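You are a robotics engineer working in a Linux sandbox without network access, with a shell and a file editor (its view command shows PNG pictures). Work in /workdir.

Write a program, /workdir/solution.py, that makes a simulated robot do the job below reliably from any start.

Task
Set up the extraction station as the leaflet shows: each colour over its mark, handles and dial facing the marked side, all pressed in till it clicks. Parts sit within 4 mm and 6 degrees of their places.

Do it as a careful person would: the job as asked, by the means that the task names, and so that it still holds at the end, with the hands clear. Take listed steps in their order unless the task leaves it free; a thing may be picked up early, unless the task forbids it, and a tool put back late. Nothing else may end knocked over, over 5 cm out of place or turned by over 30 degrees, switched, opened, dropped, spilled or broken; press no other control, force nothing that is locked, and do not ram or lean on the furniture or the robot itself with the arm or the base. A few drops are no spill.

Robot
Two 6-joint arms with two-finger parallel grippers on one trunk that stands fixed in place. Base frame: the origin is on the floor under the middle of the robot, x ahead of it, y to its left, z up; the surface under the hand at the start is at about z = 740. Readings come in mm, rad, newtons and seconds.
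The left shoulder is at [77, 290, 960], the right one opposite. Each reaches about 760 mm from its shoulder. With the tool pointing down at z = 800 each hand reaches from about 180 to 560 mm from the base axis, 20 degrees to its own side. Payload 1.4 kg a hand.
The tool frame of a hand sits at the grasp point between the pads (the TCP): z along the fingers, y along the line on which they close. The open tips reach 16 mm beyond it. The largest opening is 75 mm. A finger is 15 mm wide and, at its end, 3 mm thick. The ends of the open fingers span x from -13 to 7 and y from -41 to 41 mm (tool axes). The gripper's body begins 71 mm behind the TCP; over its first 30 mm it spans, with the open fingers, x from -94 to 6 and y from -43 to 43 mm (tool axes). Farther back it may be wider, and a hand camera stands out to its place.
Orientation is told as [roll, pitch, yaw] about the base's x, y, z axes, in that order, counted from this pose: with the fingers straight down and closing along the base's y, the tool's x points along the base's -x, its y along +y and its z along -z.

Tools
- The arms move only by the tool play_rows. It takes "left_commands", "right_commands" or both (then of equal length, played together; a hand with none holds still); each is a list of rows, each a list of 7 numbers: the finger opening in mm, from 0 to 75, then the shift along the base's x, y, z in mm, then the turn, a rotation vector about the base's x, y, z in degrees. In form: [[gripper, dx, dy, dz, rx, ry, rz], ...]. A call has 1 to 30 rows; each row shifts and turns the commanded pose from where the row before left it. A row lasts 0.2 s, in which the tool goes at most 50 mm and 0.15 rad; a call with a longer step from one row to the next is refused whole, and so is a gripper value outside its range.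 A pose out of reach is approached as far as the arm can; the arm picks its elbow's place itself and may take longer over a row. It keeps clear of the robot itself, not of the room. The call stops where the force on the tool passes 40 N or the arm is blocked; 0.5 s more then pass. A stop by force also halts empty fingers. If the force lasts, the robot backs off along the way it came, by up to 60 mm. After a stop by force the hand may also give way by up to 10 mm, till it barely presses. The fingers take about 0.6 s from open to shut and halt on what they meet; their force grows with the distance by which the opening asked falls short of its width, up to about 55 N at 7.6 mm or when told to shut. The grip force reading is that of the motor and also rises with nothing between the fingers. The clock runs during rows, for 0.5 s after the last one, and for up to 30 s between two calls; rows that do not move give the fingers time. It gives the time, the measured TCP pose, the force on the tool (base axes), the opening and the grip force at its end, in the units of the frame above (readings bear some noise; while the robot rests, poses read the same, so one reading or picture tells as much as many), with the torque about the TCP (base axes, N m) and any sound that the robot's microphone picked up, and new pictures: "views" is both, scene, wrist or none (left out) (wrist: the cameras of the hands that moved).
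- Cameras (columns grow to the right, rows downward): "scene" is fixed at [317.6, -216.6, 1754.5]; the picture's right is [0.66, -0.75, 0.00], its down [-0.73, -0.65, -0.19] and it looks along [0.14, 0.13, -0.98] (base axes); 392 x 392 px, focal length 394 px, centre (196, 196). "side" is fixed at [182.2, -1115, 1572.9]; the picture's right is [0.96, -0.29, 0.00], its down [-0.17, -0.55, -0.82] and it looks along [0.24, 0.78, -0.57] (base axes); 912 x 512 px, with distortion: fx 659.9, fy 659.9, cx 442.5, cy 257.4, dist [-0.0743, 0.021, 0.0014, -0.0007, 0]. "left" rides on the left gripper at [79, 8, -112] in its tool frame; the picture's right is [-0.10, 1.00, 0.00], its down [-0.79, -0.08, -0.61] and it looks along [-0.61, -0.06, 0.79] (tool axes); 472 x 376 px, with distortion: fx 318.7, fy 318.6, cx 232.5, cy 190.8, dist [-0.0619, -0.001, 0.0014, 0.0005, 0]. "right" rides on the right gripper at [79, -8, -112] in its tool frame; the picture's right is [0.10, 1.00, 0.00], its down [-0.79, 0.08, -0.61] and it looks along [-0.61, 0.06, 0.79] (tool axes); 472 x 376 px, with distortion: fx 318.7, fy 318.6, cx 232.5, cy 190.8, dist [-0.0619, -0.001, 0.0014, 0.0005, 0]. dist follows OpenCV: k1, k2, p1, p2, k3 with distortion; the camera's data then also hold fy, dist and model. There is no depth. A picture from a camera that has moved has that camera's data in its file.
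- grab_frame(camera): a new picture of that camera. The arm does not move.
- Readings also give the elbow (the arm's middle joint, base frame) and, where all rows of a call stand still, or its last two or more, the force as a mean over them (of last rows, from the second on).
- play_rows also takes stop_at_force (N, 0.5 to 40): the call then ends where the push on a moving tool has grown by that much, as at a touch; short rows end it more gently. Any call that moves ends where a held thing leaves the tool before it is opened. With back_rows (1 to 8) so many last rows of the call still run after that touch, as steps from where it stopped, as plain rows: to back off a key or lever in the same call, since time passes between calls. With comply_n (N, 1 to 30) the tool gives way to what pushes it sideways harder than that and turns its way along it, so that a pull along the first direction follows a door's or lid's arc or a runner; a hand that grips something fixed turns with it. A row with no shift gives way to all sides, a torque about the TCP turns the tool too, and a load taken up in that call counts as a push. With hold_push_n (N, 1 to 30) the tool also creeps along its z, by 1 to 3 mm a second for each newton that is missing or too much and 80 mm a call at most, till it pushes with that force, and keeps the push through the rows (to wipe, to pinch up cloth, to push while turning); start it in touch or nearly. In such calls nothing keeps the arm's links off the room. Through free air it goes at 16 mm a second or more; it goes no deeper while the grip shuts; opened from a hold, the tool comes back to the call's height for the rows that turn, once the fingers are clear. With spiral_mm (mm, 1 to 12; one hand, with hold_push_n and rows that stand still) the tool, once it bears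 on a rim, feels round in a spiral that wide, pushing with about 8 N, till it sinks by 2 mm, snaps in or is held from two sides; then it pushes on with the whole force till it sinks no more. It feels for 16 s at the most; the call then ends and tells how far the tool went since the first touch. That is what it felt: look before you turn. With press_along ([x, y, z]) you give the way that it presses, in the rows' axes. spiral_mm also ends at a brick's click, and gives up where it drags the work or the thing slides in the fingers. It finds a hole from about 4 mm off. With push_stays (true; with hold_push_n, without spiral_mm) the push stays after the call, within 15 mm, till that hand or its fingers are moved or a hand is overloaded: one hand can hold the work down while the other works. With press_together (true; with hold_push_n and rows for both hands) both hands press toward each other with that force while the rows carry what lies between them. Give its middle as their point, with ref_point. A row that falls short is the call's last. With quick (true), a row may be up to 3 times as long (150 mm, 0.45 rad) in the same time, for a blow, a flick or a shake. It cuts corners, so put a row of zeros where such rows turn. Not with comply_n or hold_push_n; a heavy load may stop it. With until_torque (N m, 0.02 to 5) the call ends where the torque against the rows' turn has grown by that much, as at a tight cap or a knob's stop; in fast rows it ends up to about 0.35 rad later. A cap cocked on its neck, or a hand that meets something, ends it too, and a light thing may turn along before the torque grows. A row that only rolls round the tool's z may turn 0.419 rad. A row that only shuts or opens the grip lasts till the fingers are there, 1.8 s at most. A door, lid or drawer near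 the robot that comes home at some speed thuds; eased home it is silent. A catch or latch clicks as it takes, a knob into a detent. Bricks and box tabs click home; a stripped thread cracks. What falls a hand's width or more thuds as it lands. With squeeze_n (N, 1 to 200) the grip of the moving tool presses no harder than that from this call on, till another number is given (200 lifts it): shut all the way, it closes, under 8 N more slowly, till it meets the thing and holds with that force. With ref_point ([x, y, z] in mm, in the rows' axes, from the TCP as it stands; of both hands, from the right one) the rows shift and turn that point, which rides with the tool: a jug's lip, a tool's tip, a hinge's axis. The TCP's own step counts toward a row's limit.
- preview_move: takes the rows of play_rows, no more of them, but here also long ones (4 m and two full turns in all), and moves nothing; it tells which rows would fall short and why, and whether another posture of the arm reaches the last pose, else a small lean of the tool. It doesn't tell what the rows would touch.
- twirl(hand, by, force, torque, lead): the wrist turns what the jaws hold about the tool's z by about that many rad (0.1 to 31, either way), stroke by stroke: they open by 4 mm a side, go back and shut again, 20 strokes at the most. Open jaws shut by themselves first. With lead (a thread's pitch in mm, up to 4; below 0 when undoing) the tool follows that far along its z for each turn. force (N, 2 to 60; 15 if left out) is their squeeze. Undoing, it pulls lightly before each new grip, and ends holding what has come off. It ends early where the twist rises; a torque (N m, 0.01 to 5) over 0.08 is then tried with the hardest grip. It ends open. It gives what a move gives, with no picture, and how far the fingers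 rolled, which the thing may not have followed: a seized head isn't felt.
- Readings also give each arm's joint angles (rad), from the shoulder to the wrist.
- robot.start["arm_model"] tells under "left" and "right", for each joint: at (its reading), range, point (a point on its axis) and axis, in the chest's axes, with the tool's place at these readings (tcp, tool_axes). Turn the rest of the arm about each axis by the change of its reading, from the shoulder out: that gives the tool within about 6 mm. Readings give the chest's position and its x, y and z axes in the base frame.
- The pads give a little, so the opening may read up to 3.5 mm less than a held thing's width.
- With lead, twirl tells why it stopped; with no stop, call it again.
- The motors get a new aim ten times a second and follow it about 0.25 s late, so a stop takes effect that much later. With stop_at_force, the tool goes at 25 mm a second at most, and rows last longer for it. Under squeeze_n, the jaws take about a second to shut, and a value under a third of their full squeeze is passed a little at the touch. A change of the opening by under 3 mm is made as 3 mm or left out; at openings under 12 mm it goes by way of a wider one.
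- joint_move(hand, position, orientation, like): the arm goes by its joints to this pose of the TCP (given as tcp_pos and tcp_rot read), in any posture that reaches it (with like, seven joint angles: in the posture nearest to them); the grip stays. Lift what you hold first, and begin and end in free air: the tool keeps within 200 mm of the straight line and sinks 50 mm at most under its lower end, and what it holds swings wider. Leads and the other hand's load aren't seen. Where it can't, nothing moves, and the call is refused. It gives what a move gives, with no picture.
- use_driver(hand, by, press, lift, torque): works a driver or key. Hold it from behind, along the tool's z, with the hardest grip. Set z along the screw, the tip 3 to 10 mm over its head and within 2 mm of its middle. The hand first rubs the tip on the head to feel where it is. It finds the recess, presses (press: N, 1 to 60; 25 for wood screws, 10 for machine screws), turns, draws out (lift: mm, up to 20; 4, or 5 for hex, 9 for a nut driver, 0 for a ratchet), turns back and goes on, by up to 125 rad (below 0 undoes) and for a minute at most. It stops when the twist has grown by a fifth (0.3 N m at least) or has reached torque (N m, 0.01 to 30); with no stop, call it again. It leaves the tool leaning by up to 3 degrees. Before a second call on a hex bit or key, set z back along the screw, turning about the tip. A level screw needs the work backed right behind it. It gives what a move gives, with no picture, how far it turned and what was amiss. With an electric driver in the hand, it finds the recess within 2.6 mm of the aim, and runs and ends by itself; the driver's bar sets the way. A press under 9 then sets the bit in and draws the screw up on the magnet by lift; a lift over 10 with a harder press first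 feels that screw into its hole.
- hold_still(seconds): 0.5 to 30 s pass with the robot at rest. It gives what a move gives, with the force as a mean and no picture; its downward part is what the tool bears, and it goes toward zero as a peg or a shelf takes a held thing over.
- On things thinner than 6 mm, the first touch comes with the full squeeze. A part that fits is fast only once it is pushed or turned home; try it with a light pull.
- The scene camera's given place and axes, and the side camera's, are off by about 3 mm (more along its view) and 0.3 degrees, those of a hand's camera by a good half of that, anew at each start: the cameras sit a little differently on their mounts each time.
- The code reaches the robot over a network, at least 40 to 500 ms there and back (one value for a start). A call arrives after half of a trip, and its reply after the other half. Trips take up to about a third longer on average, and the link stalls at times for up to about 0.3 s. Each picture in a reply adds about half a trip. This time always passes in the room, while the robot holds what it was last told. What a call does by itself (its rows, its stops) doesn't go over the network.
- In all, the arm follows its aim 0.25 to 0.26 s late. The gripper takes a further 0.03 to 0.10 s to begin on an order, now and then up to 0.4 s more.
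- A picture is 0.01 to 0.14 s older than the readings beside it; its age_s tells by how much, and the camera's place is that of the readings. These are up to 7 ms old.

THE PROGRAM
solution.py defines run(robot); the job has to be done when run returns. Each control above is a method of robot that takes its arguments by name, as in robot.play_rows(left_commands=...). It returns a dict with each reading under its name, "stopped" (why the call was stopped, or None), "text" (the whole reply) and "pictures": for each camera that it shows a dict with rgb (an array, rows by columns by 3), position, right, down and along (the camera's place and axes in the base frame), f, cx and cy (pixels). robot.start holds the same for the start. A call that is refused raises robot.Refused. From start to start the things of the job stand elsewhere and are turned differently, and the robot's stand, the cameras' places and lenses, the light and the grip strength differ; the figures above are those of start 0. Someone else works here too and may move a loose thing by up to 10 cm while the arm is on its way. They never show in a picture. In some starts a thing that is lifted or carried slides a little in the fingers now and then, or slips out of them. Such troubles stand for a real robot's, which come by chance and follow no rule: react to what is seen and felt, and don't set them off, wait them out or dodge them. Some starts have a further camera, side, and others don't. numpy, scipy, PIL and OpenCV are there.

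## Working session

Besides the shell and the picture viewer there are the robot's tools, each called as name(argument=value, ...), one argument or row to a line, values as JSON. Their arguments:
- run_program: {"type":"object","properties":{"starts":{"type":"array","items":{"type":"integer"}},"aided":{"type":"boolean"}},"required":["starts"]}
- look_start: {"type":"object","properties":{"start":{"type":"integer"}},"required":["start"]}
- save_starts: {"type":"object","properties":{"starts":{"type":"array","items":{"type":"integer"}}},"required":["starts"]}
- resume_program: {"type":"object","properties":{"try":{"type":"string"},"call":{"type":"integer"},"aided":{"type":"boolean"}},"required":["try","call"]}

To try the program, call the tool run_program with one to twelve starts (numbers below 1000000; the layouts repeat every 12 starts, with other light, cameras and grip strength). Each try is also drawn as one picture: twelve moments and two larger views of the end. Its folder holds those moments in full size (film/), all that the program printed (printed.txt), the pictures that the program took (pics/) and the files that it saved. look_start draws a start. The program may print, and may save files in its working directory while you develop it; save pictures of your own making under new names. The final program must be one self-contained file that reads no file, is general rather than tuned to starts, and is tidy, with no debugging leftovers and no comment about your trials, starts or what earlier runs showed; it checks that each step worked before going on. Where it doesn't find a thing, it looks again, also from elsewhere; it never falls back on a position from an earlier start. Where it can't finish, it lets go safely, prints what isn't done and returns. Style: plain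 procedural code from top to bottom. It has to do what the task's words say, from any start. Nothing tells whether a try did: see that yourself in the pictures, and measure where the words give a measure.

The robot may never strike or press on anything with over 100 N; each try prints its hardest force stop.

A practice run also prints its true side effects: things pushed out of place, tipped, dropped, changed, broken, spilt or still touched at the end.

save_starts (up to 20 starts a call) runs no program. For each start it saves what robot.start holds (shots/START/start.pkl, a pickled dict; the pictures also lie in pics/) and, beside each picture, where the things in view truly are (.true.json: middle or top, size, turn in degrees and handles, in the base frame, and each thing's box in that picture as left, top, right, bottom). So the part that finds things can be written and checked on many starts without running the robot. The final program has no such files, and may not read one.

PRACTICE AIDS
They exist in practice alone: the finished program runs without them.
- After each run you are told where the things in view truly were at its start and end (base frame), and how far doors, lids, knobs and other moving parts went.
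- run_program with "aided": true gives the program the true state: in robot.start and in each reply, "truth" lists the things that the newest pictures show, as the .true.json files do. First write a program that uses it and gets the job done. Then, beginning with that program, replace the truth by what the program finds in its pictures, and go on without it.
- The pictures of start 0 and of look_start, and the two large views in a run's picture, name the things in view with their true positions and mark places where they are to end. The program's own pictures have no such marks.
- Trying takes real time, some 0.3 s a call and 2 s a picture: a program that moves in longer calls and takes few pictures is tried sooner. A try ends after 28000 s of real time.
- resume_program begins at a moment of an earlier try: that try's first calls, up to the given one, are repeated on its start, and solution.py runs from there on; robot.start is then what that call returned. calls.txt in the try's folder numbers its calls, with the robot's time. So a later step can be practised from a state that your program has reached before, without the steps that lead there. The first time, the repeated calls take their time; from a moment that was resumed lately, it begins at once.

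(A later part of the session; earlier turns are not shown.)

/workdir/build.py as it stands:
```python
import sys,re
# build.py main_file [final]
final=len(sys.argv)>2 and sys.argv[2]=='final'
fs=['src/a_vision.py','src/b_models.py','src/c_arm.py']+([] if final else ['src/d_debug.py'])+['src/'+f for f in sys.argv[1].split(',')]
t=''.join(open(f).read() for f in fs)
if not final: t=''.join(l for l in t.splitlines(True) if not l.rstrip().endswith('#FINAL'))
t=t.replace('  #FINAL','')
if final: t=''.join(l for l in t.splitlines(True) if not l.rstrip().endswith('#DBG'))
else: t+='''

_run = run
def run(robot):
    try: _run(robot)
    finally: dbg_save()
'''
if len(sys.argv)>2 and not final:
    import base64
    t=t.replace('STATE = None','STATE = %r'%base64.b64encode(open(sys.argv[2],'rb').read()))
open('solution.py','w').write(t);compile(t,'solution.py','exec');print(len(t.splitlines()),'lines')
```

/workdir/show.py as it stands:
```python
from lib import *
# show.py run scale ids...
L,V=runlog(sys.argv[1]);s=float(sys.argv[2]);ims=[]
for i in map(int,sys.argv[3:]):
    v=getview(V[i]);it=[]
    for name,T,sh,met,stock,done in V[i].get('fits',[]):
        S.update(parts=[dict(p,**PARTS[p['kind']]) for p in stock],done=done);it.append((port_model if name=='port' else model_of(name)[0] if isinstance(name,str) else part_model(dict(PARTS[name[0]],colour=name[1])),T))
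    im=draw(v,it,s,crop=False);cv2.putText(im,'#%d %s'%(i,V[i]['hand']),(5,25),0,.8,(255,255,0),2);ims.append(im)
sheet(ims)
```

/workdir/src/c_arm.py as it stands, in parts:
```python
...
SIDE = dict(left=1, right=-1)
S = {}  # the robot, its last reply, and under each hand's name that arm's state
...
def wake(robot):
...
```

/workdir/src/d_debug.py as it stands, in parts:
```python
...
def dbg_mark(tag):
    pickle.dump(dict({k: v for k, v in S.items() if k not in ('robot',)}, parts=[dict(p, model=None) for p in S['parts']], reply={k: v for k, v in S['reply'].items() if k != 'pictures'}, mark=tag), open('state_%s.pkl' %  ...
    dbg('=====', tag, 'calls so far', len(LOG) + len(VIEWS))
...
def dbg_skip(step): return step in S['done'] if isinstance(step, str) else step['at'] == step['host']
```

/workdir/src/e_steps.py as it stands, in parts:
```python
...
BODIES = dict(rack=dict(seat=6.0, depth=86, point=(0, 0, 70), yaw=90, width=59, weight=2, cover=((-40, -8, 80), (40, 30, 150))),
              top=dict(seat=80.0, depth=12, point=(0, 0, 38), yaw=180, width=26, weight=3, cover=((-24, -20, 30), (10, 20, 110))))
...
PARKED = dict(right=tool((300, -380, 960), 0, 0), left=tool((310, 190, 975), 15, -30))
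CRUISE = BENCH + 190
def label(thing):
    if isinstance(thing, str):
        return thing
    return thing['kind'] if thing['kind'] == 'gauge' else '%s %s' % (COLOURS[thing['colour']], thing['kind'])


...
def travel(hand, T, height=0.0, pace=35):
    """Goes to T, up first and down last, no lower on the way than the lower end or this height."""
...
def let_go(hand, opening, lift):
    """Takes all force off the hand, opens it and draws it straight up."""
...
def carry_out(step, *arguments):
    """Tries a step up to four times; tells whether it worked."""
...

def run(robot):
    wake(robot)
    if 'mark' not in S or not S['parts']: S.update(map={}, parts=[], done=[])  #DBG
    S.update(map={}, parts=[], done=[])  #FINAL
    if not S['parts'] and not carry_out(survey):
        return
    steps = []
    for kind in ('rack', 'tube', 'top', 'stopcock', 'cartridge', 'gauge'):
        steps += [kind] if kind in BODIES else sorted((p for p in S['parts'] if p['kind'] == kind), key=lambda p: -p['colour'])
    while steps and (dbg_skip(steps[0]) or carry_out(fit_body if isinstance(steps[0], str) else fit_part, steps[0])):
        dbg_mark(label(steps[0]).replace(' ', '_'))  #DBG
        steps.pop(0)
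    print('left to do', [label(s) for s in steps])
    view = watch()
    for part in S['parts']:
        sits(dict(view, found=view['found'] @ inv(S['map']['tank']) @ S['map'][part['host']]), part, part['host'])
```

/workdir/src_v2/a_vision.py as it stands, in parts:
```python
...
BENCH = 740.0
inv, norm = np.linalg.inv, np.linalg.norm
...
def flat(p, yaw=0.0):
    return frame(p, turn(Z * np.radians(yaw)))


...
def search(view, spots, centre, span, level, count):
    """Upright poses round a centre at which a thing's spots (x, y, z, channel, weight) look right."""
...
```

View /workdir/runs/020_start5/film.png

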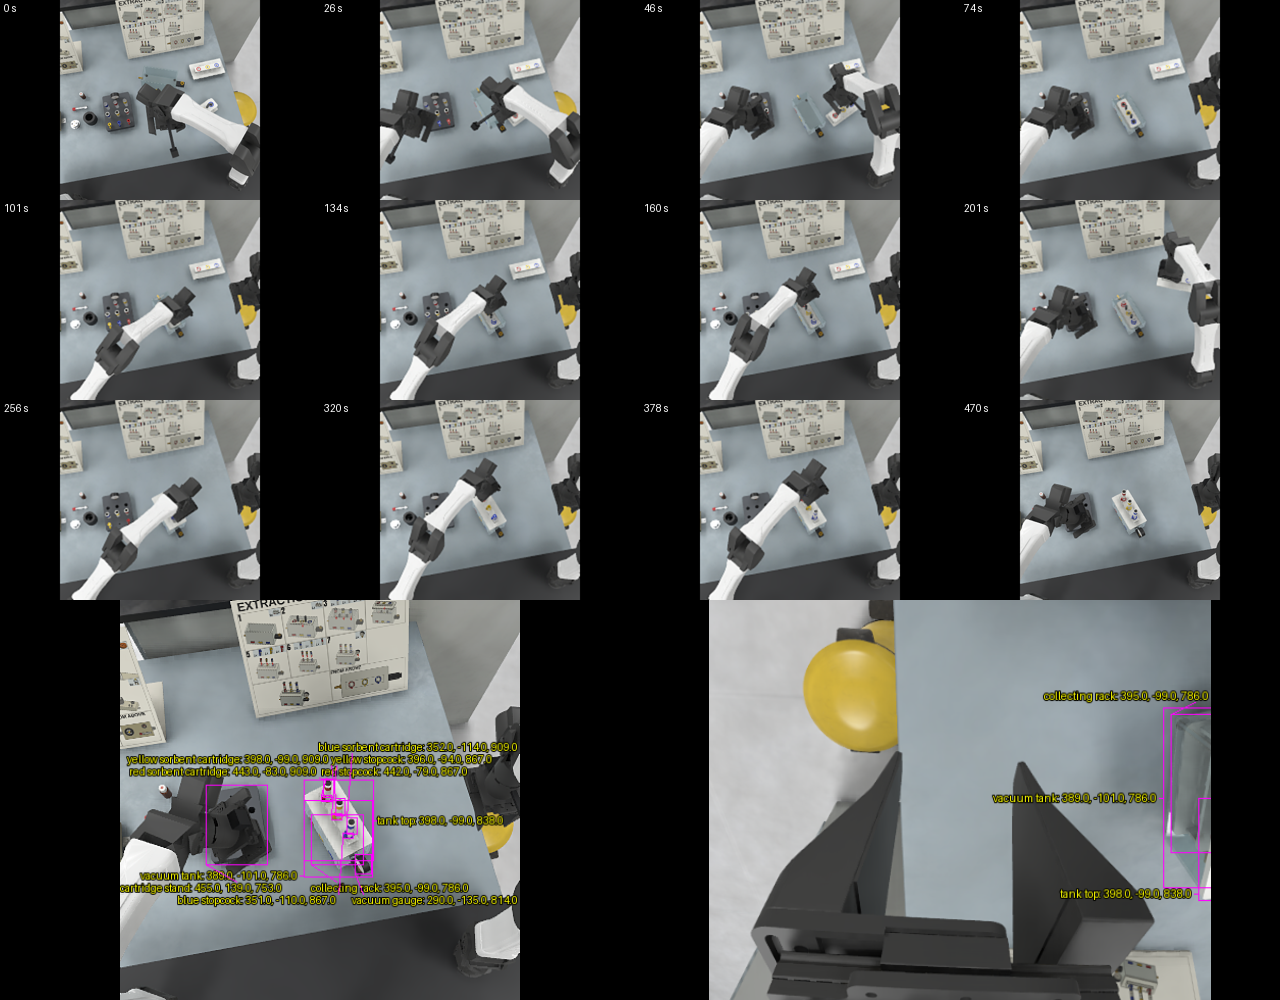

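```bash
cd /workdir && python3 - <<'E'
def sub(f,a,b):
    t=open(f).read(); assert t.count(a)==1,(f,a,t.count(a))
    open(f,'w').write(t.replace(a,b))
e='src/e_steps.py'
t=open(e).read()
i=t.index('def run(robot):')
t=t[:i]+'''def withdraw():
    """Lets go of what the left hand may still hold, low over a clear place, and parks both hands."""
    part = S['left']['load']
    if part:
        travel('left', flat((290, 60, BENCH + 4), -120) @ inv(part['held']), CRUISE, 20)
        let_go('left', 60, 90)
    for hand in SIDE:
        travel(hand, PARKED[hand], 960 if hand == 'left' else 900)


def run(robot):
    wake(robot)
    if 'mark' not in S or not S['parts']: S.update(map={}, parts=[], done=[])  #DBG
    S.update(map={}, parts=[], done=[])  #FINAL
    if not S['parts'] and not carry_out(survey):
        print('Not done: nothing is set up.')
        return
    steps = []
    for kind in ('rack', 'tube', 'top', 'stopcock', 'cartridge', 'gauge'):
        steps += [kind] if kind in BODIES else sorted((p for p in S['parts'] if p['kind'] == kind), key=lambda p: -p['colour'])
    while steps and dbg_skip(steps[0]): steps.pop(0)  #DBG
    while steps and carry_out(fit_body if isinstance(steps[0], str) else fit_part, steps[0]):
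        dbg_mark(label(steps[0]).replace(' ', '_'))  #DBG
        steps.pop(0)
    carry_out(withdraw)
    print('Not done: %s.' % ', '.join(map(label, steps)) if steps else 'The station is set up.')
'''
open(e,'w').write(t)
E
python3 build.py e_steps.py
```

```text
1299 lines
```

run_program(
  starts=[4,6,7],
  aided=true,
)

```text
start 4: the program ran to its end; ended at 475 s after 340 calls; force stops 0; side effects: none; picture: runs/021_start4/film.png
truly, at the start (base frame, mm): vacuum tank middle [538.0, -139.0, 786.0], turned -92.0 degrees; collecting rack middle [374.0, -381.0, 780.0], turned -122.0 degrees; tank top middle [583.0, -374.0, 758.0], turned -78.0 degrees; red fraction tube middle [560.0, 89.0, 789.0], turned -82.0 degrees; yellow fraction tube middle [566.0, 45.0, 789.0], turned -82.0 degrees; blue fraction tube middle [554.0, 132.0, 789.0], turned -82.0 degrees; vacuum gauge middle [603.0, 95.0, 788.0], turned -82.0 degrees; red stopcock middle [474.0, 33.0, 775.0], turned -82.0 degrees; red sorbent cartridge middle [522.0, 39.0, 777.0], turned -82.0 degrees; yellow stopcock middle [462.0, 120.0, 775.0], turned -82.0 degrees; yellow sorbent cartridge middle [516.0, 83.0, 777.0], turned -82.0 degrees; blue stopcock middle [468.0, 77.0, 775.0], turned -82.0 degrees; blue sorbent cartridge middle [510.0, 127.0, 777.0], turned -82.0 degrees; knurled ring nut middle [440.0, 219.0, 765.0], turned -90.0 degrees; stator middle [430.0, 297.0, 751.0], turned -90.0 degrees; cartridge stand middle [538.0, 86.0, 753.0], turned -82.0 degrees
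truly, at the end (base frame, mm): vacuum tank middle [395.0, -123.0, 786.0], turned -161.0 degrees; collecting rack middle [402.0, -122.0, 786.0], turned -161.0 degrees; tank top middle [404.0, -120.0, 838.0], turned -161.0 degrees; red fraction tube middle [447.0, -106.0, 787.0], turned -161.0 degrees; yellow fraction tube middle [401.0, -122.0, 787.0], turned -159.0 degrees; blue fraction tube middle [356.0, -137.0, 787.0], turned -162.0 degrees; vacuum gauge middle [296.0, -157.0, 814.0], turned -161.0 degrees; red stopcock middle [448.0, -101.0, 867.0], turned -160.0 degrees; red sorbent cartridge middle [449.0, -105.0, 909.0], turned -161.0 degrees; yellow stopcock middle [402.0, -116.0, 867.0], turned -160.0 degrees; yellow sorbent cartridge middle [404.0, -120.0, 909.0], turned -159.0 degrees; blue stopcock middle [357.0, -132.0, 867.0], turned -162.0 degrees; blue sorbent cartridge middle [358.0, -136.0, 909.0], turned -160.0 degrees; knurled ring nut middle [440.0, 219.0, 765.0], turned -90.0 degrees; stator middle [430.0, 297.0, 751.0], turned -90.0 degrees; trap column middle [508.0, 270.0, 747.0], turned -90.0 degrees
, -93.0, 903.0], -161.0, 5)]
[236 449s]   see #86 tank [ 380.2 -130.9  741.7] rpy [  -1.1   -4.4 -159.2] 0.79 356
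[236 449s]   see #86 port [ 380.7 -131.1  741.5] rpy [  -1.1   -4.4 -159.2] 0.95 35
[237 452s]   see #87 ('gauge', 3) [ 289.7 -166.7  833.7] rpy [  -0.3    0.4 -159. ] 0.75 43
[237 452s]    follow [ 0.  0. -0. -0. -0.  0.] 38.50 [([297.0, -153.0, 853.0], -161.0, 1)]
[237 452s]   see #87 tank [ 393.6 -130.5  752. ] rpy [  -0.     0.1 -159.2] 0.78 149
[237 452s]   see #87 port [ 393.7 -130.7  751.9] rpy [  -0.     0.1 -159.2] 0.95 38
[237 452s]   hover off [ -1.9  -3.8 -25.1  -0.2   0.3  -0.3]
[238 454s] settle left [-1.4 -2.4 -3.7 -0.4  0.1 -0.1] bias [ 2.8 -2.9  6.  -0.5 -0.9 -0.1]
[238 454s]   see #88 ('gauge', 3) [ 289.3 -168.3  812.6] rpy [  -0.5    0.2 -159.2] 0.75 43
[238 454s]    follow [ 0.  0. -0.  0. -0.  0.] 38.50 [([297.0, -154.0, 831.0], -161.0, 1)]
[238 454s]   see #88 tank [ 392.9 -132.2  751.5] rpy [   0.2   -0.1 -159.3] 0.76 111
[238 454s]   see #88 port [ 392.9 -132.3  751.5] rpy [   0.2   -0.1 -159.3] 1.00 17
[238 454s]   hover off [-2.  -3.  -3.6 -0.6  0.1 -0.2]
[239 456s] settle left [ 0.2 -0.9 -1.3 -0.1  0.2 -0.1] bias [ 2.9 -3.6  5.  -0.6 -0.7 -0.2]
[240 457s] settle left [ 0.3  0.8 -2.8  0.3  0.2 -0.1] bias [ 3.1 -2.9  2.7 -0.4 -0.6 -0.3]
[241 459s] settle left [-0.7  0.1  1.3 -0.1  0.2  0.1] bias [ 2.5 -2.9  3.8 -0.4 -0.4 -0.2]
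[242 460s]   entry [-0.5 -0.9  1.7 -0.1 -0.3 -0.1] [([296.0, -157.0, 815.0], -162.0, 0)]
[242 460s]   down [-0.5 -0.9  1.7 -0.1 -0.3 -0.1] [([296.0, -157.0, 815.0], -162.0, 0)]
[243 461s]   push 5 [-1.3 -0.3  0.3  0.1 -0.   0.4] [([296.0, -157.0, 815.0], -161.0, 0)] [([395.0, -123.0, 786.0], -161.0, 0)] [-1.1, 3.3, 7.8]
[244 463s]   push 10 [-1.7 -1.  -2.3  0.6  0.3  0.3] [([296.0, -158.0, 814.0], -161.0, 2)] [([395.0, -123.0, 786.0], -161.0, 0)] [-1.3, 5.1, 13.3]
[245 464s]    ! None ['heard: snap']
[245 464s]   push 13 [-1.5 -1.2 -4.6  0.9  0.5  0.3] [([296.0, -158.0, 814.0], -161.0, 3)] [([395.0, -123.0, 786.0], -161.0, 0)] [-2.1, 6.1, 19.6]
[248 470s]   see #89 tank [ 392.8 -128.2  754.3] rpy [  -0.2   -0.1 -158.9] 0.64 140
[248 470s]   see #89 port [ 392.9 -128.3  754.3] rpy [  -0.2   -0.1 -158.9] 0.47 13
[248 470s]   see #89 ('gauge', 3) [ 287.5 -168.9  797. ] rpy [  -0.4   -0.  -158.8] 0.72 52
[248 470s]   sits gauge [-0.   0.  -0.1  0.2  0.   0.1] 0.72 [([296.0, -157.0, 814.0], -161.0, 0)] [([395.0, -123.0, 786.0], -161.0, 0)]
[248 470s] ===== gauge calls so far 338
The station is set up.

start 6: the program ran to its end; ended at 605 s after 371 calls; force stops 0; side effects: none; picture: runs/021_start6/film.png
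truly, at the start (base frame, mm): vacuum tank middle [583.0, -127.0, 786.0], turned -89.0 degrees; collecting rack middle [456.0, -295.0, 780.0], turned -112.0 degrees; tank top middle [715.0, -328.0, 758.0], turned -100.0 degrees; red fraction tube middle [521.0, 85.0, 789.0], turned -98.0 degrees; yellow fraction tube middle [515.0, 41.0, 789.0], turned -98.0 degrees; blue fraction tube middle [527.0, 128.0, 789.0], turned -98.0 degrees; vacuum gauge middle [564.0, 79.0, 788.0], turned -98.0 degrees; red stopcock middle [423.0, 54.0, 775.0], turned -98.0 degrees; red sorbent cartridge middle [471.0, 47.0, 777.0], turned -98.0 degrees; yellow stopcock middle [435.0, 141.0, 775.0], turned -98.0 degrees; yellow sorbent cartridge middle [477.0, 91.0, 777.0], turned -98.0 degrees; blue stopcock middle [429.0, 97.0, 775.0], turned -98.0 degrees; blue sorbent cartridge middle [483.0, 134.0, 777.0], turned -98.0 degrees; cartridge stand middle [499.0, 88.0, 753.0], turned -98.0 degrees; knurled ring nut middle [540.0, 219.0, 765.0], turned -90.0 degrees; stator middle [530.0, 297.0, 751.0], turned -90.0 degrees
truly, at the end (base frame, mm): vacuum tank middle [391.0, -106.0, 786.0], turned -157.0 degrees; collecting rack middle [398.0, -103.0, 786.0], turned -157.0 degrees; tank top middle [400.0, -103.0, 838.0], turned -157.0 degrees; red fraction tube middle [442.0, -84.0, 787.0], turned -157.0 degrees; yellow fraction tube middle [398.0, -103.0, 787.0], turned -158.0 degrees; blue fraction tube middle [353.0, -121.0, 787.0], turned -156.0 degrees; vacuum gauge middle [295.0, -146.0, 814.0], turned -157.0 degrees; red stopcock middle [443.0, -80.0, 867.0], turned -156.0 degrees; red sorbent cartridge middle [445.0, -84.0, 909.0], turned -157.0 degrees; yellow stopcock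 middle [398.0, -99.0, 867.0], turned -157.0 degrees; yellow sorbent cartridge middle [400.0, -103.0, 909.0], turned -157.0 degrees; blue stopcock middle [354.0, -117.0, 867.0], turned -157.0 degrees; blue sorbent cartridge middle [356.0, -121.0, 909.0], turned -158.0 degrees; cartridge stand middle [499.0, 89.0, 753.0], turned -98.0 degrees; knurled ring nut middle [540.0, 219.0, 765.0], turned -90.0 degrees; stator middle [530.0, 297.0, 751.0], turned -90.0 degrees
0.2  0.5] 39.10 [([270.0, -71.0, 913.0], -157.0, 3)]
[254 576s]   see #100 tank [ 390.1 -122.5  745.7] rpy [   0.8   -1.4 -160.6] 0.78 391
[254 576s]   see #100 port [ 390.1 -122.5  745.7] rpy [   0.8   -1.4 -160.6] 0.00 0
[255 580s]   see #101 ('gauge', 3) [ 286.5 -154.   827.7] rpy [  -0.6    0.6 -160.4] 0.96 50
[255 580s]    follow [ 0.1  0.   0.1  0.1 -0.1 -0. ] 39.10 [([292.0, -146.0, 851.0], -157.0, 1)]
[255 580s]   see #101 tank [ 396.8 -120.   746.8] rpy [   0.4   -0.  -161. ] 0.75 134
[255 580s]   see #101 port [ 396.9 -120.1  746.6] rpy [   0.4   -0.  -161. ] 1.00 30
[255 580s]   hover off [  3.4  -1.3 -23.8  -1.1   0.3  -0.6]
[256 583s] settle left [ 0.  -2.1 -1.5 -0.7  0.5  0.2] bias [ 2.  -2.   4.1 -1.  -0.8 -0.6]
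[256 583s]   see #102 ('gauge', 3) [ 289.8 -153.3  806. ] rpy [  -0.6    0.6 -161. ] 0.96 50
[256 583s]    follow [-0. -0.  0.  0.  0.  0.] 39.10 [([295.0, -145.0, 829.0], -158.0, 1)]
[256 583s]   see #102 tank [ 396.2 -119.1  747.3] rpy [   0.1    0.  -160.9] 0.67 80
[256 583s]   see #102 port [ 395.9 -119.2  747.3] rpy [   0.1    0.  -160.9] 1.00 8
[256 583s]   hover off [-0.7 -2.2 -0.8 -0.8  0.5  0.2]
[257 585s] settle left [ 0.3 -0.3  0.1 -0.2  0.2 -0.1] bias [ 2.3 -2.2  4.2 -1.1 -0.6 -0.6]
[258 586s]   entry [-0.6  0.4  1.5  0.3 -0.1  0.1] [([294.0, -146.0, 815.0], -157.0, 0)]
[258 586s]   down [-0.6  0.4  1.5  0.3 -0.1  0.1] [([294.0, -146.0, 815.0], -157.0, 0)]
[259 588s]   push 5 [-1.4  1.   0.2  0.5  0.1  0.1] [([294.0, -146.0, 815.0], -157.0, 0)] [([391.0, -106.0, 786.0], -157.0, 0)] [-0.1, 2.2, 6.5]
[260 590s]   push 10 [-1.9  1.1 -1.1  0.5  0.3  0. ] [([294.0, -146.0, 815.0], -157.0, 0)] [([391.0, -106.0, 786.0], -157.0, 0)] [-1.1, 4.1, 13.1]
[261 591s]   push 13 [-2.   0.9 -2.   0.8  0.6  0. ] [([294.0, -146.0, 814.0], -157.0, 1)] [([391.0, -106.0, 786.0], -157.0, 0)] [0.0, 1.5, 17.5]
[262 592s]    ! None ['heard: snap']
[262 592s]   push 16 [-2.6  1.2 -3.8  1.3  0.8 -0.1] [([294.0, -146.0, 814.0], -157.0, 1)] [([391.0, -106.0, 786.0], -157.0, 0)] [-1.9, 4.8, 20.7]
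[265 599s]   see #103 tank [ 397.3 -118.8  748.4] rpy [   0.4   -0.2 -161.1] 0.67 178
[265 599s]   see #103 port [ 397.3 -119.1  748.4] rpy [   0.5   -0.2 -161.1] 0.61 30
[265 599s]   see #103 ('gauge', 3) [ 290.1 -154.6  791.3] rpy [  -0.    -0.1 -160.3] 0.76 54
[265 599s]   sits gauge [-0.4  0.8 -0.1  0.5  0.1  0.8] 0.76 [([295.0, -146.0, 814.0], -157.0, 0)] [([391.0, -106.0, 786.0], -157.0, 0)]
[265 599s] ===== gauge calls so far 369
The station is set up.

start 7: the program ran to its end; ended at 493 s after 333 calls; force stops 0; side effects: none; picture: runs/021_start7/film.png
truly, at the start (base frame, mm): vacuum tank middle [509.0, -116.0, 786.0], turned -91.0 degrees; collecting rack middle [410.0, -381.0, 780.0], turned -79.0 degrees; tank top middle [568.0, -390.0, 758.0], turned -91.0 degrees; red fraction tube middle [563.0, 100.0, 789.0], turned -92.0 degrees; yellow fraction tube middle [561.0, 56.0, 789.0], turned -92.0 degrees; blue fraction tube middle [564.0, 144.0, 789.0], turned -92.0 degrees; vacuum gauge middle [607.0, 98.0, 788.0], turned -92.0 degrees; red stopcock middle [469.0, 59.0, 775.0], turned -92.0 degrees; red sorbent cartridge middle [517.0, 57.0, 777.0], turned -92.0 degrees; yellow stopcock middle [472.0, 147.0, 775.0], turned -92.0 degrees; yellow sorbent cartridge middle [519.0, 101.0, 777.0], turned -92.0 degrees; blue stopcock middle [470.0, 103.0, 775.0], turned -92.0 degrees; blue sorbent cartridge middle [521.0, 145.0, 777.0], turned -92.0 degrees; knurled ring nut middle [440.0, 219.0, 765.0], turned -90.0 degrees; stator middle [430.0, 297.0, 751.0], turned -90.0 degrees; trap column middle [508.0, 270.0, 747.0], turned -90.0 degrees
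truly, at the end (base frame, mm): vacuum tank middle [394.0, -107.0, 786.0], turned -157.0 degrees; collecting rack middle [400.0, -103.0, 786.0], turned -157.0 degrees; tank top middle [403.0, -103.0, 838.0], turned -157.0 degrees; red fraction tube middle [444.0, -85.0, 787.0], turned -157.0 degrees; yellow fraction tube middle [400.0, -104.0, 787.0], turned -157.0 degrees; blue fraction tube middle [355.0, -122.0, 787.0], turned -157.0 degrees; vacuum gauge middle [297.0, -147.0, 814.0], turned -157.0 degrees; red stopcock middle [445.0, -81.0, 867.0], turned -157.0 degrees; red sorbent cartridge middle [447.0, -85.0, 909.0], turned -158.0 degrees; yellow stopcock middle [401.0, -99.0, 867.0], turned -158.0 degrees; yellow sorbent cartridge middle [403.0, -103.0, 909.0], turned -157.0 degrees; blue stopcock middle [357.0, -117.0, 867.0], turned -158.0 degrees; blue sorbent cartridge middle [358.0, -122.0, 909.0], turned -160.0 degrees; knurled ring nut middle [440.0, 219.0, 765.0], turned -90.0 degrees; stator middle [430.0, 297.0, 751.0], turned -90.0 degrees; trap column middle [508.0, 270.0, 747.0], turned -90.0 degrees
k [ 392.2 -113.   750.5] rpy [  -0.    -0.  -155.6] 0.74 139
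[229 467s]   see #87 port [ 392.4 -113.2  750.3] rpy [  -0.     0.  -155.6] 0.97 36
[229 467s]   hover off [ -0.3  -4.5 -21.4  -0.5   0.4   0. ]
[230 469s] settle left [ 0.7 -3.7 -0.6 -0.6  0.3 -0. ] bias [ 0.  -0.9  5.1 -0.9 -0.4 -0. ]
[230 469s]   see #88 ('gauge', 3) [ 289.  -155.8  808.6] rpy [  -0.4    0.5 -155.6] 0.80 43
[230 469s]    follow [-0.  0. -0.  0.  0. -0.] 38.60 [([297.0, -142.0, 829.0], -157.0, 1)]
[230 469s]   see #88 tank [ 391.5 -114.2  750.3] rpy [  -0.    -0.1 -155.8] 0.66 94
[230 469s]   see #88 port [ 391.4 -114.2  750.3] rpy [  -0.    -0.1 -155.8] 0.94 15
[230 469s]   hover off [-0.1 -4.3 -0.3 -0.6  0.5 -0.1]
[231 471s] settle left [ 0.4  0.4 -0.2 -0.2  0.  -0. ] bias [ 0.4 -0.6  5.  -1.  -0.4 -0.1]
[231 471s]   see #89 ('gauge', 3) [ 288.3 -161.2  808.6] rpy [  -0.2    0.1 -155.8] 0.80 43
[231 471s]    follow [ 0. -0. -0. -0. -0. -0.] 38.60 [([297.0, -147.0, 828.0], -158.0, 0)]
[231 471s]   see #89 tank [ 391.6 -114.   751.1] rpy [   0.     0.1 -155.7] 0.62 92
[231 471s]   see #89 port [ 391.6 -114.   751.1] rpy [   0.     0.1 -155.7] 1.00 22
[231 471s]   hover off [ 0.3  0.3  0.2 -0.2 -0.   0.1]
[232 474s] settle left [-1.  -0.3 -0.4  0.3  0.2  0.1] bias [-0.4 -0.8  4.6 -0.8 -0.2  0. ]
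[233 475s] settle left [-0.8  0.3 -1.  -0.1  0.   0.1] bias [-1.  -0.5  3.8 -0.9 -0.2  0. ]
[234 477s]   entry [ 0.1 -0.7  1.3 -0.  -0.3  0.2] [([297.0, -147.0, 815.0], -157.0, 1)]
[234 477s]   down [ 0.1 -0.7  1.3 -0.  -0.3  0.2] [([297.0, -147.0, 815.0], -157.0, 1)]
[235 478s]   push 5 [-1.1 -0.4 -0.6  0.1 -0.1  0.4] [([297.0, -147.0, 815.0], -157.0, 1)] [([394.0, -107.0, 786.0], -158.0, 0)] [-0.3, 3.5, 8.5]
[236 480s]   push 10 [-1.1  0.6 -2.5  0.6  0.2  0.4] [([297.0, -148.0, 815.0], -157.0, 0)] [([394.0, -107.0, 786.0], -158.0, 0)] [-1.5, 2.7, 14.6]
[237 481s]    ! None ['heard: snap']
[237 481s]   push 13 [-2.2  0.2 -5.   1.2  0.5  0.4] [([297.0, -147.0, 814.0], -157.0, 0)] [([394.0, -107.0, 786.0], -157.0, 0)] [-3.5, 5.9, 20.6]
[240 487s]   see #90 tank [ 390.8 -111.8  752.3] rpy [  -0.2   -0.4 -155.8] 0.65 157
[240 487s]   see #90 port [ 391.2 -111.9  752.3] rpy [  -0.2   -0.4 -155.8] 0.54 19
[240 487s]   see #90 ('gauge', 3) [ 288.1 -157.9  795.5] rpy [  -0.5   -0.2 -155.1] 0.74 53
[240 487s]   sits gauge [ 0.1  0.1 -0.1  0.4 -0.1  0.7] 0.74 [([297.0, -147.0, 814.0], -157.0, 0)] [([394.0, -107.0, 786.0], -157.0, 0)]
[240 487s] ===== gauge calls so far 331
The station is set up.
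```

```bash
cd /workdir; cat > summ.py <<'E'
import sys,re,glob
import numpy as np
for d in sys.argv[1:]:
  for f in sorted(glob.glob('runs/%s*/printed.txt'%d)):
    print('=====',f)
    for l in open(f):
        l=l.rstrip()
        if 'follow' in l:
            v=np.array(re.search(r'follow \[(.*?)\]',l).group(1).split(),float)
            if np.abs(v[:3]).max()>.8 or np.abs(v[3:]).max()>1.2: print(l[:200])
        elif re.search(r'\] held \[',l):
            v=np.array(re.search(r'held \[(.*?)\]',l).group(1).split(),float)
            if np.abs(v[:3]).max()>4 or np.abs(v[3:]).max()>2: print(l[:200])
        elif 'sits' in l and 'Trouble' not in l:
            v=np.array(re.search(r'\[([^\[\]]*)\] (0\.\d+|1\.00)',l).group(1).split(),float); sh=float(re.search(r'\] (0\.\d+|1\.00)',l).group(1))
            if np.abs(v[:3]).max()>2 or np.abs(v[3:]).max()>2.5 or sh<.55: print(l[:200])
        elif re.search(r'Trouble|NOT SEEN|wiggled| no \w+ in|Not done|set up|tank goal|set down|drawn|Error|Traceback|=====|rel |fallen|lying|found',l) or ' ! ' in l and "['heard: snap']" not in l: print(l[:200])
E
python3 summ.py 021
```

```text
===== runs/021_start4/printed.txt
[3 3s]   no top in #3
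[4 6s]   no top in #4
[10 18s] tank goal [ 405. -105.] lift 30
[16 30s] set down tank [([395.0, -123.0, 786.0], -161.0, 0)]
[25 49s] rel [ -5.3  16.9 112.9] [ 1.  -0.1 -1.9] [([413.0, -133.0, 894.0], -162.0, 1)] [([395.0, -123.0, 786.0], -161.0, 0)]
[26 51s] rel [ 1.1  1.2 99.1] [0.5 0.  0.6] [([402.0, -121.0, 880.0], -160.0, 1)] [([395.0, -123.0, 786.0], -161.0, 0)]
[29 58s] rel [ 0.6 -0.4  5.8] [ 0.3 -0.1 -0. ] [([402.0, -121.0, 786.0], -161.0, 0)] [([395.0, -123.0, 786.0], -161.0, 0)]
[33 65s] rel [ 0.4 -1.1  5.7] [-0.4  0.1  0.1] [([402.0, -121.0, 786.0], -161.0, 0)] [([395.0, -123.0, 786.0], -161.0, 0)]
[33 65s] ===== rack calls so far 48
[47 96s]   wiggled [-0.1 -4.5  8.3 -1.5 -0.5 -0.2] [([357.0, -142.0, 824.0], -161.0, 2)]
[61 117s] ===== blue_tube calls so far 85
[80 151s] ===== yellow_tube calls so far 111
[98 184s] ===== red_tube calls so far 135
[103 196s] drawn [([479.0, -337.0, 758.0], -112.0, 0)] [ 7.9  0.1  0.7  0.2 -1.8 -0.2]
[112 215s] rel [ -3.8  12.7 111.4] [ 1.1  1.  -1.2] [([410.0, -132.0, 869.0], -162.0, 1)] [([395.0, -123.0, 786.0], -161.0, 0)]
[113 217s] rel [  0.    1.9 100.1] [-0.5 -0.   0.1] [([403.0, -122.0, 859.0], -161.0, 0)] [([395.0, -123.0, 786.0], -161.0, 0)]
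[117 225s] rel [-1.   1.2 79.7] [ 0.  -0.1 -0.1] [([404.0, -121.0, 839.0], -161.0, 0)] [([395.0, -123.0, 786.0], -161.0, 0)]
[121 232s] rel [-1.   1.1 79.6] [-0.2 -0.1 -0.2] [([404.0, -121.0, 838.0], -161.0, 0)] [([395.0, -123.0, 786.0], -161.0, 0)]
[121 232s] ===== top calls so far 168
[141 267s] ===== blue_stopcock calls so far 195
[159 300s] ===== yellow_stopcock calls so far 219
[166 316s]    follow [ 0.2  0.9 -0.6  1.4 -0.3 -0.1] 12.80 [([422.0, -37.0, 907.0], -161.0, 6)]
[178 336s] ===== red_stopcock calls so far 244
[185 351s]    follow [ 0.5 -1.6  0.1 -1.6 -0.6  0.3] 13.00 [([342.0, -79.0, 941.0], -161.0, 2)]
[195 367s] ===== blue_cartridge calls so far 268
[201 382s]    follow [ 0.  -2.   0.  -2.1 -0.1 -0. ] 13.50 [([375.0, -51.0, 926.0], -159.0, 2)]
[213 402s] ===== yellow_cartridge calls so far 291
[219 416s]    follow [ 0.9 -0.4 -0.1 -0.4 -1.   0.5] 13.00 [([420.0, -35.0, 926.0], -161.0, 2)]
[230 434s] ===== red_cartridge calls so far 314
[248 470s] ===== gauge calls so far 338
The station is set up.
===== runs/021_start6/printed.txt
[3 3s]   no top in #3
[4 9s]   no top in #4
[10 24s] tank goal [ 405. -105.] lift 105
[16 41s] set down tank [([391.0, -106.0, 786.0], -158.0, 0)]
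[25 63s] rel [  8.4   4.9 118. ] [ 0.4  1.4 -2. ] [([392.0, -110.0, 899.0], -160.0, 2)] [([391.0, -106.0, 786.0], -158.0, 0)]
[26 66s] rel [ -0.4   2.7 100.4] [ 1.  -0.  -0.5] [([400.0, -103.0, 882.0], -158.0, 1)] [([391.0, -106.0, 786.0], -158.0, 0)]
[27 70s]    ! stopped in row 10 (right hand): the held thing left the tool; the commanded pose is now the measured one ['stopped in row 10 (right hand): the held thing left the tool; the commanded pos
Trouble with the rack: it slipped out of the right hand.
[33 81s]   no rack in #14
[40 98s] held [-3.4 -1.7  4.8  0.1 -0.2  0.1]
[41 100s] rel [  5.8   3.8 119.5] [-0.1  0.5 -1.5] [([395.0, -108.0, 900.0], -159.0, 0)] [([391.0, -106.0, 786.0], -157.0, 0)]
[42 103s] rel [-0.2  1.1 99.9] [ 0.3 -0.1 -0.5] [([399.0, -103.0, 881.0], -158.0, 0)] [([391.0, -106.0, 786.0], -157.0, 0)]
[45 111s] rel [0.6 1.3 5. ] [ 1.2 -0.1  0.6] [([399.0, -103.0, 786.0], -157.0, 0)] [([391.0, -106.0, 786.0], -157.0, 0)]
[49 120s] rel [ 0.2 -0.1  5.4] [0.1 0.  0.7] [([399.0, -103.0, 786.0], -157.0, 0)] [([391.0, -106.0, 786.0], -157.0, 0)]
[49 120s] ===== rack calls so far 72
[70 163s] ===== blue_tube calls so far 102
[87 200s] ===== yellow_tube calls so far 125
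[105 239s] ===== red_tube calls so far 149
[110 257s] drawn [([481.0, -332.0, 758.0], -111.0, 0)] [ 2.6  0.2  2.3  0.3 -0.4  0.2]
[116 272s]    ! stopped in row 8 (right hand): the held thing left the tool; the commanded pose is now the measured one ['stopped in row 8 (right hand): the held thing left the tool; the commanded pos
Trouble with the top: it slipped out of the right hand.
[129 300s] rel [ 14.2   5.3 119. ] [ 1.3  1.3 -2.5] [([387.0, -112.0, 877.0], -160.0, 1)] [([391.0, -106.0, 786.0], -157.0, 0)]
[130 303s] rel [ -1.    2.3 100.4] [-0.7  0.4  0.1] [([400.0, -103.0, 859.0], -157.0, 1)] [([391.0, -106.0, 786.0], -157.0, 0)]
[134 312s] rel [-1.   1.2 79.7] [ 0.   0.1 -0.1] [([400.0, -103.0, 838.0], -158.0, 0)] [([391.0, -106.0, 786.0], -157.0, 0)]
[138 321s] rel [-0.7  1.5 79.5] [-0.2  0.1  0. ] [([400.0, -103.0, 838.0], -157.0, 0)] [([391.0, -106.0, 786.0], -157.0, 0)]
[138 321s] ===== top calls so far 195
[157 360s] ===== blue_stopcock calls so far 220
[176 402s] ===== yellow_stopcock calls so far 246
[195 443s] ===== red_stopcock calls so far 271
[213 481s] ===== blue_cartridge calls so far 296
[231 520s] ===== yellow_cartridge calls so far 321
[247 558s] ===== red_cartridge calls so far 344
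[265 599s] ===== gauge calls so far 369
The station is set up.
===== runs/021_start7/printed.txt
[3 3s]   no top in #3
[4 8s]   no top in #4
[10 21s] tank goal [405. -90.] lift 30
[16 33s] set down tank [([394.0, -107.0, 786.0], -158.0, 0)]
[26 55s] rel [  1.4  19.9 111.3] [3.1 0.  2.8] [([407.0, -120.0, 892.0], -155.0, 3)] [([394.0, -107.0, 786.0], -158.0, 0)]
[28 60s] rel [ 0.3  0.9 98.4] [ 0.1 -0.3  0.3] [([402.0, -104.0, 880.0], -157.0, 0)] [([394.0, -107.0, 786.0], -158.0, 0)]
[31 67s] rel [-0.1 -1.2  5.6] [ 0.6  0.3 -0.1] [([401.0, -103.0, 786.0], -157.0, 0)] [([394.0, -107.0, 786.0], -158.0, 0)]
[35 75s] rel [ 0.2 -1.8  5.5] [ 0.1 -0.1 -0.2] [([401.0, -103.0, 786.0], -157.0, 0)] [([394.0, -107.0, 786.0], -158.0, 0)]
[35 75s] ===== rack calls so far 50
[54 112s] ===== blue_tube calls so far 76
[72 145s] ===== yellow_tube calls so far 101
[90 180s] ===== red_tube calls so far 125
[96 197s] drawn [([486.0, -339.0, 758.0], -110.0, 0)] [-0.4  2.2 -0.6  0.2 -0.3  0.5]
[105 218s] rel [  0.9  19.  114.3] [2.  1.3 2.9] [([408.0, -122.0, 872.0], -155.0, 2)] [([394.0, -107.0, 786.0], -158.0, 0)]
[106 220s] rel [  0.2   2.6 101.2] [-0.4  0.1 -0.4] [([402.0, -106.0, 859.0], -158.0, 0)] [([394.0, -107.0, 786.0], -158.0, 0)]
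[110 229s] rel [-0.4 -0.6 80.1] [-0.4 -0.2 -0.2] [([402.0, -103.0, 839.0], -157.0, 0)] [([394.0, -107.0, 786.0], -158.0, 0)]
[114 237s] rel [-0.4 -0.5 80. ] [-0.5 -0.1 -0.1] [([402.0, -103.0, 838.0], -157.0, 0)] [([394.0, -107.0, 786.0], -158.0, 0)]
[114 237s] ===== top calls so far 160
[131 270s] ===== blue_stopcock calls so far 184
[151 308s] ===== yellow_stopcock calls so far 210
[159 327s]    follow [-0.  -0.8 -0.2 -1.4  0.  -0.2] 12.70 [([445.0, -77.0, 889.0], -158.0, 0)]
[169 344s] ===== red_stopcock calls so far 235
[176 360s]    follow [ 0.9 -0.2  0.  -0.2 -1.   0.2] 13.70 [([330.0, -58.0, 925.0], -161.0, 2)]
[189 382s] ===== blue_cartridge calls so far 262
[206 416s] ===== yellow_cartridge calls so far 285
[221 446s] ===== red_cartridge calls so far 305
[240 487s] ===== gauge calls so far 331
The station is set up.
```

```bash
cd /workdir && sed -n '/^\[33 65s\] =====/,/blue_tube calls/p' runs/021_start4/printed.txt | cut -c1-200; echo; sed -n '/^\[17 /,/^\[41 /p' runs/021_start6/printed.txt | cut -c1-220;  echo; sed -n '/^\[110 /,/^\[129 /p' runs/021_start6/printed.txt | cut -c1-220
```

```text
[33 65s] ===== rack calls so far 48
[34 69s]   see #15 stand [553.5  84.8 741.5] rpy [  2.5  -0.1 -79.4] 0.96 266
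[34 69s] approach stand pitch 25.00 off [ 4.3 -8.6  5.2  0.4 -2.6 -0.3]
[35 70s]   see #16 stand [545.7  80.4 742.1] rpy [ -0.2  -0.1 -79.7] 0.96 249
[35 70s] approach stand pitch 20.00 off [-2.7 -2.5 -0.4  0.1  0.3 -0.4]
[36 72s] settle left [ 1.5 -0.4  3.   0.  -0.3 -0.3] bias [ 1.2 -0.3  2.4  0.  -0.2 -0.2]
[37 74s]   at grasp [ 0.1  0.5 -2.7]
[38 75s] grip blue tube 14.50 [([554.0, 132.0, 789.0], -82.0, 0)]
[38 75s]   see #17 stand [546.2  81.2 741.6] rpy [  0.2   0.2 -79.7] 0.96 296
[38 75s]   see #17 ('tube', 2) [559.5 128.4 753.7] rpy [ -0.1   0.5 -79.7] 1.00 21
[38 75s]   held [ 0.2 -0.1 -1.9  0.  -0.2 -0.5] middle 0.19 0.00
[40 80s]   see #18 ('tube', 2) [339.3 -79.2 862.3] rpy [  -0.1    0.3 -159.7] 0.62 13
[40 80s]    follow [ 0.1 -0.4  0.  -0.3 -0.1  0. ] 14.50 [([346.0, -68.0, 894.0], -162.0, 3)]
[40 80s]   see #18 rack [ 389.8 -130.7  748.3] rpy [  -1.1   -2.8 -158.4] 0.95 216
[41 83s]   see #19 ('tube', 2) [ 352.7 -148.   810. ] rpy [  -0.4   -0.  -158.6] 0.49 10
[41 83s]    follow [-0.1 -0.2  0.  -0.2  0.1  0. ] 14.50 [([360.0, -135.0, 841.0], -161.0, 0)]
[41 83s]   see #19 rack [ 394.7 -132.7  752. ] rpy [  -0.    -0.2 -158.4] 0.99 234
[41 83s]   hover off [-2.5 -2.2 -9.4 -0.2  0.   0.3]
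[42 85s] settle left [-1.1 -0.6  1.3 -0.1 -0.2  0.1] bias [ 0.4 -0.8  3.5 -0.1 -0.4 -0.1]
[42 85s]   see #20 ('tube', 2) [ 351.2 -149.5  799.7] rpy [  -0.3   -0.1 -158.6] 0.48 10
[42 85s]    follow [-0.1 -0.1 -0.  -0.1  0.   0. ] 14.50 [([358.0, -136.0, 830.0], -161.0, 1)]
[42 85s]   see #20 rack [ 395.3 -132.3  753.1] rpy [  -0.1    0.1 -158.4] 0.99 231
[42 85s]   hover off [-1.2 -0.6  2.1 -0.1 -0.3  0.1]
[43 87s] settle left [ 1.4  0.1  3.5 -0.3 -0.1  0.1] bias [ 1.5 -0.7  6.3 -0.3 -0.5 -0.1]
[44 89s] settle left [-0.8 -1.1  0.4 -0.3 -0.1 -0. ] bias [ 0.9 -1.6  6.6 -0.5 -0.5 -0.1]
[45 90s] settle left [-0.2  1.  -1.1 -0.   0.3 -0. ] bias [ 0.8 -0.7  5.8 -0.5 -0.3 -0.1]
[46 92s]   entry [ 0.3 -2.5  7.1 -0.6 -0.2 -0. ] [([357.0, -140.0, 824.0], -161.0, 1)]
[47 96s]   wiggled [-0.1 -4.5  8.3 -1.5 -0.5 -0.2] [([357.0, -142.0, 824.0], -161.0, 2)]
[47 96s]   down [-0.1 -4.5 38.3 -1.5 -0.5 -0.2] [([357.0, -142.0, 824.0], -161.0, 2)]
[48 98s]   push 3 [-0.9 -3.9 35.9 -2.3 -1.  -0.4] [([357.0, -142.0, 824.0], -161.0, 3)]  [3.4, -2.5, 12.2]
[50 101s]   see #21 ('tube', 2) [ 351.9 -153.9  815.1] rpy [   1.     0.4 -158.8] 0.44 9
[50 101s]    follow [-0.  -0.2  0.  -0.2  0.   0. ] 14.50 [([358.0, -141.0, 845.0], -161.0, 2)]
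[50 101s]   see #21 rack [ 395.  -132.1  752.7] rpy [  -0.1   -0.1 -158.4] 1.00 243
[50 101s]   hover off [ -0.4   2.9 -13.8   0.9   1.    0.4]
[51 102s] settle left [ 0.4  0.3 -1.3 -0.   0.  -0.1] bias [ 1.  -0.5  4.8 -0.6 -0.3 -0.2]
[51 102s]   see #22 ('tube', 2) [ 349.9 -149.9  803. ] rpy [  -0.3    0.  -158.3] 0.44 9
[51 102s]    follow [-0.1 -0.2  0.  -0.1  0.   0. ] 14.50 [([357.0, -137.0, 833.0], -161.0, 1)]
[51 102s]   see #22 rack [ 395.2 -132.6  752.9] rpy [   0.1    0.  -158.3] 0.99 231
[51 102s]   hover off [ 0.1 -0.  -1.2 -0.2 -0.1  0. ]
[52 104s] settle left [ 1.9 -1.9  5.2 -0.2 -0.5 -0.1] bias [ 2.6 -2.1  8.9 -0.7 -0.7 -0.2]
[53 106s] settle left [-0.9  0.8 -1.9  0.4  0.1  0.1] bias [ 1.9 -1.5  7.4 -0.3 -0.6 -0.2]
[54 108s] settle left [-1.2  0.3 -1.6  0.1  0.2 -0.1] bias [ 0.9 -1.3  6.1 -0.2 -0.5 -0.3]
[55 109s]   entry [-0.5  0.5  0.1  0.1 -0.   0.1] [([357.0, -138.0, 817.0], -161.0, 1)]
[56 111s]   down [-1.2 -0.4  3.9 -0.1 -0.1  0. ] [([357.0, -138.0, 791.0], -161.0, 1)]
[57 112s]   push 3 [-2.   1.  -0.1  0.4 -0.  -0. ] [([356.0, -137.0, 787.0], -161.0, 0)]  [1.1, -1.7, 2.9]
[58 113s]   push 6 [-2.2  1.6 -1.6  0.6 -0.1  0.1] [([356.0, -137.0, 787.0], -161.0, 0)]  [-0.6, 1.4, 7.7]
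[61 117s]   see #23 rack [ 396.6 -132.3  753.8] rpy [   0.1   -0.  -158.2] 0.95 268
[61 117s]   see #23 ('tube', 2) [ 352.6 -149.6  758.9] rpy [   0.3    0.2 -158.2] 0.79 31
[61 117s]   sits blue tube [ 0.6  0.6  1.  -0.1 -0.2 -0. ] 0.79 [([358.0, -136.0, 787.0], -162.0, 0)] [([403.0, -121.0, 786.0], -161.0, 0)]
[61 117s] ===== blue_tube calls so far 85


[110 257s] drawn [([481.0, -332.0, 758.0], -111.0, 0)] [ 2.6  0.2  2.3  0.3 -0.4  0.2]
[111 260s]   see #46 top [ 484.2 -336.2  741.5] rpy [  -0.7   -0.2 -110.6] 0.99 94
[112 265s]   see #47 top [ 482.4 -329.3  735.5] rpy [  -0.    -0.1 -111.5] 1.00 249
[112 265s] approach top pitch 0.00 off [-2.9  7.9 -5.1  0.   0.1 -1.4]
[113 267s] settle right [ 1.2  0.5  1.4  0.2 -0.  -0.1] bias [ 0.8 -1.3  0.1 -0.1  0.  -0.1]
[114 269s]   at grasp [ 0.3 -1.1 -1.6]
[115 270s] grip top 25.80 [([481.0, -332.0, 759.0], -111.0, 0)]
[116 272s]    ! stopped in row 8 (right hand): the held thing left the tool; the commanded pose is now the measured one ['stopped in row 8 (right hand): the held thing left the tool; the commanded pose is now the measure
Trouble with the top: it slipped out of the right hand.
[121 281s]   see #48 tank [ 389.4 -109.8  744. ] rpy [   0.     0.1 -160.4] 0.88 174
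[122 285s]   see #49 top [ 486.3 -325.8  735.5] rpy [  -0.2    0.1 -119.7] 1.00 250
[122 285s] approach top pitch 0.00 off [ 2.8  2.5 -0.1 -0.2  0.3 -8.6]
[123 287s]   see #50 top [ 486.6 -327.1  735.8] rpy [   0.    -0.1 -119.8] 1.00 249
[123 287s] approach top pitch 0.00 off [-1.  -0.6 -1.5  0.2 -0.   0.2]
[124 289s] settle right [-1.1  0.8  0.2  0.2  0.   0.1] bias [-0.1 -0.7  0.2  0.1  0.   0. ]
[125 291s]   at grasp [ 1.2 -1.4 -1. ]
[126 292s] grip top 25.80 [([484.0, -329.0, 759.0], -119.0, 0)]
[128 298s]   see #51 top [ 386.3 -109.9  870.7] rpy [   0.4   -0.6 -160.3] 1.00 103
[128 298s] held [ 1.3 -1.9  1.4  0.5  0.6 -0. ]
[129 300s] settle right [ 0.4 -0.8 -1.8 -0.3  0.   0.1] bias [ 0.3 -1.4 -1.3 -0.1  0.   0.1]
```

```bash
cd /workdir && awk '/set down tank/{f=1} f{print} /^\[41 /{exit}' runs/021_start6/printed.txt | cut -c1-330; cat runs/021_start6/calls.txt | sed -n 25,60p | cut -c1-150
```

```text
[16 41s] set down tank [([391.0, -106.0, 786.0], -158.0, 0)]
[18 47s]   see #7 tank [ 398.5 -111.7  747.1] rpy [   1.     1.8 -160.6] 0.91 196
[19 50s]   see #8 rack [ 460.4 -299.3  735.1] rpy [   0.4   -0.1 -112.5] 0.96 271
[19 50s] approach rack pitch 0.00 off [-1.9  2.4 -0.8 -0.2 -0.2  0.2]
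[20 52s] settle right [-0.2  0.2  1.   0.4  0.1  0.1] bias [ 0.3 -0.5  0.5  0.2 -0.  -0. ]
[21 53s]   at grasp [ 0.2 -0.5 -0.2]
[22 55s] grip rack 58.90 [([455.0, -298.0, 780.0], -111.0, 0)]
[24 60s]   see #9 rack [ 389.8 -109.3  873. ] rpy [  -0.9    0.1 -160.8] 1.00 227
[24 60s] held [ 0.9 -1.8 -1.5  0.2  0.7  0.3]
[25 63s] settle right [ 0.6 -0.4 -1.8 -0.7  0.3  0.2] bias [ 0.7 -0.8 -0.9 -0.3  0.2  0.2]
[25 63s]   see #10 tank [ 390.7 -109.8  744.5] rpy [  -0.     0.  -160.5] 0.88 190
[25 63s]   see #10 rack [ 384.3 -117.3  862.5] rpy [   0.4    1.5 -162.6] 0.75 220
[25 63s] rel [  8.4   4.9 118. ] [ 0.4  1.4 -2. ] [([392.0, -110.0, 899.0], -160.0, 2)] [([391.0, -106.0, 786.0], -158.0, 0)]
[25 63s]   see #11 rack [ 393.6 -112.   855.6] rpy [   0.5    1.3 -160.8] 1.00 227
[25 63s] held [ 0. -0.  0.  0.  0.  0.]
[26 66s] settle right [-0.3 -0.  -0.8  0.2  0.1 -0.2] bias [ 0.4 -0.8 -1.5 -0.1  0.3  0. ]
[26 66s]   see #12 tank [ 390.6 -109.5  744.7] rpy [  -0.     0.1 -160.4] 0.90 194
[26 66s]   see #12 rack [ 391.8 -112.   845.1] rpy [   1.     0.1 -161. ] 0.71 200
[26 66s] rel [ -0.4   2.7 100.4] [ 1.  -0.  -0.5] [([400.0, -103.0, 882.0], -158.0, 1)] [([391.0, -106.0, 786.0], -158.0, 0)]
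[27 70s]    ! stopped in row 10 (right hand): the held thing left the tool; the commanded pose is now the measured one ['stopped in row 10 (right hand): the held thing left the tool; the commanded pose is now the measured one']
Trouble with the rack: it slipped out of the right hand.
[32 78s]   see #13 tank [ 392.6 -108.5  744.6] rpy [  -0.1    0.1 -160. ] 0.81 174
[33 81s]   no rack in #14
[34 84s]   see #15 rack [ 408.7 -106.5  739.5] rpy [   1.2    0.2 -157.6] 0.88 211
[34 84s] approach rack pitch 0.00 off [  75.   148.8 -101.9    5.7   10.4  -67.7]
[35 88s]   see #16 rack [ 399.4 -103.7  742.5] rpy [  -0.6   -0.3 -158.1] 0.94 268
[35 88s] approach rack pitch 0.00 off [-6.2 -2.2  3.   0.7  0.2 -0.5]
[36 91s] settle right [ 0.7  0.4  3.4  0.1 -0.7  0.1] bias [ 1.  -0.5  1.2 -0.  -0.2  0.1]
[37 92s]   at grasp [-1.  -2.6 -5.8]
[38 94s] grip rack 58.90 [([400.0, -103.0, 786.0], -157.0, 0)]
[40 98s]   see #17 rack [ 396.9 -112.5  867.4] rpy [   0.1    0.6 -160.3] 0.99 224
[40 98s] held [-3.4 -1.7  4.8  0.1 -0.2  0.1]
[41 100s] settle right [-1.  -0.5 -2.3 -0.2  0.4 -0. ] bias [ 0.2 -0.9 -0.6 -0.2  0.1  0.1]
25 46.7 s play_rows
26 47.1 s grab_frame
27 49.6 s play_rows
28 49.9 s grab_frame
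29 51.8 s play_rows
30 53.4 s play_rows
31 55.4 s play_rows
32 57.8 s play_rows
33 60.5 s play_rows
34 60.8 s grab_frame
35 62.9 s play_rows
36 63.2 s grab_frame
37 64.0 s grab_frame
38 66.0 s play_rows
39 66.3 s grab_frame
40 70.0 s play_rows
41 71.3 s hold_still
42 72.3 s joint_move
43 74.1 s play_rows
44 77.0 s play_rows
45 78.0 s play_rows
46 78.3 s grab_frame
47 81.0 s play_rows
48 81.4 s grab_frame
49 84.3 s play_rows
50 84.6 s grab_frame
51 88.4 s play_rows
52 88.7 s grab_frame
53 90.8 s play_rows
54 92.3 s play_rows
55 94.2 s play_rows
56 96.6 s play_rows
57 97.8 s play_rows
58 98.2 s grab_frame
59 100.3 s play_rows
60 100.5 s grab_frame
```

```bash
cd /workdir && OMP_NUM_THREADS=1 python3 show.py 21s6 1.3 11 12 13 14 15 16 17 18
```

```text
(no output)
```

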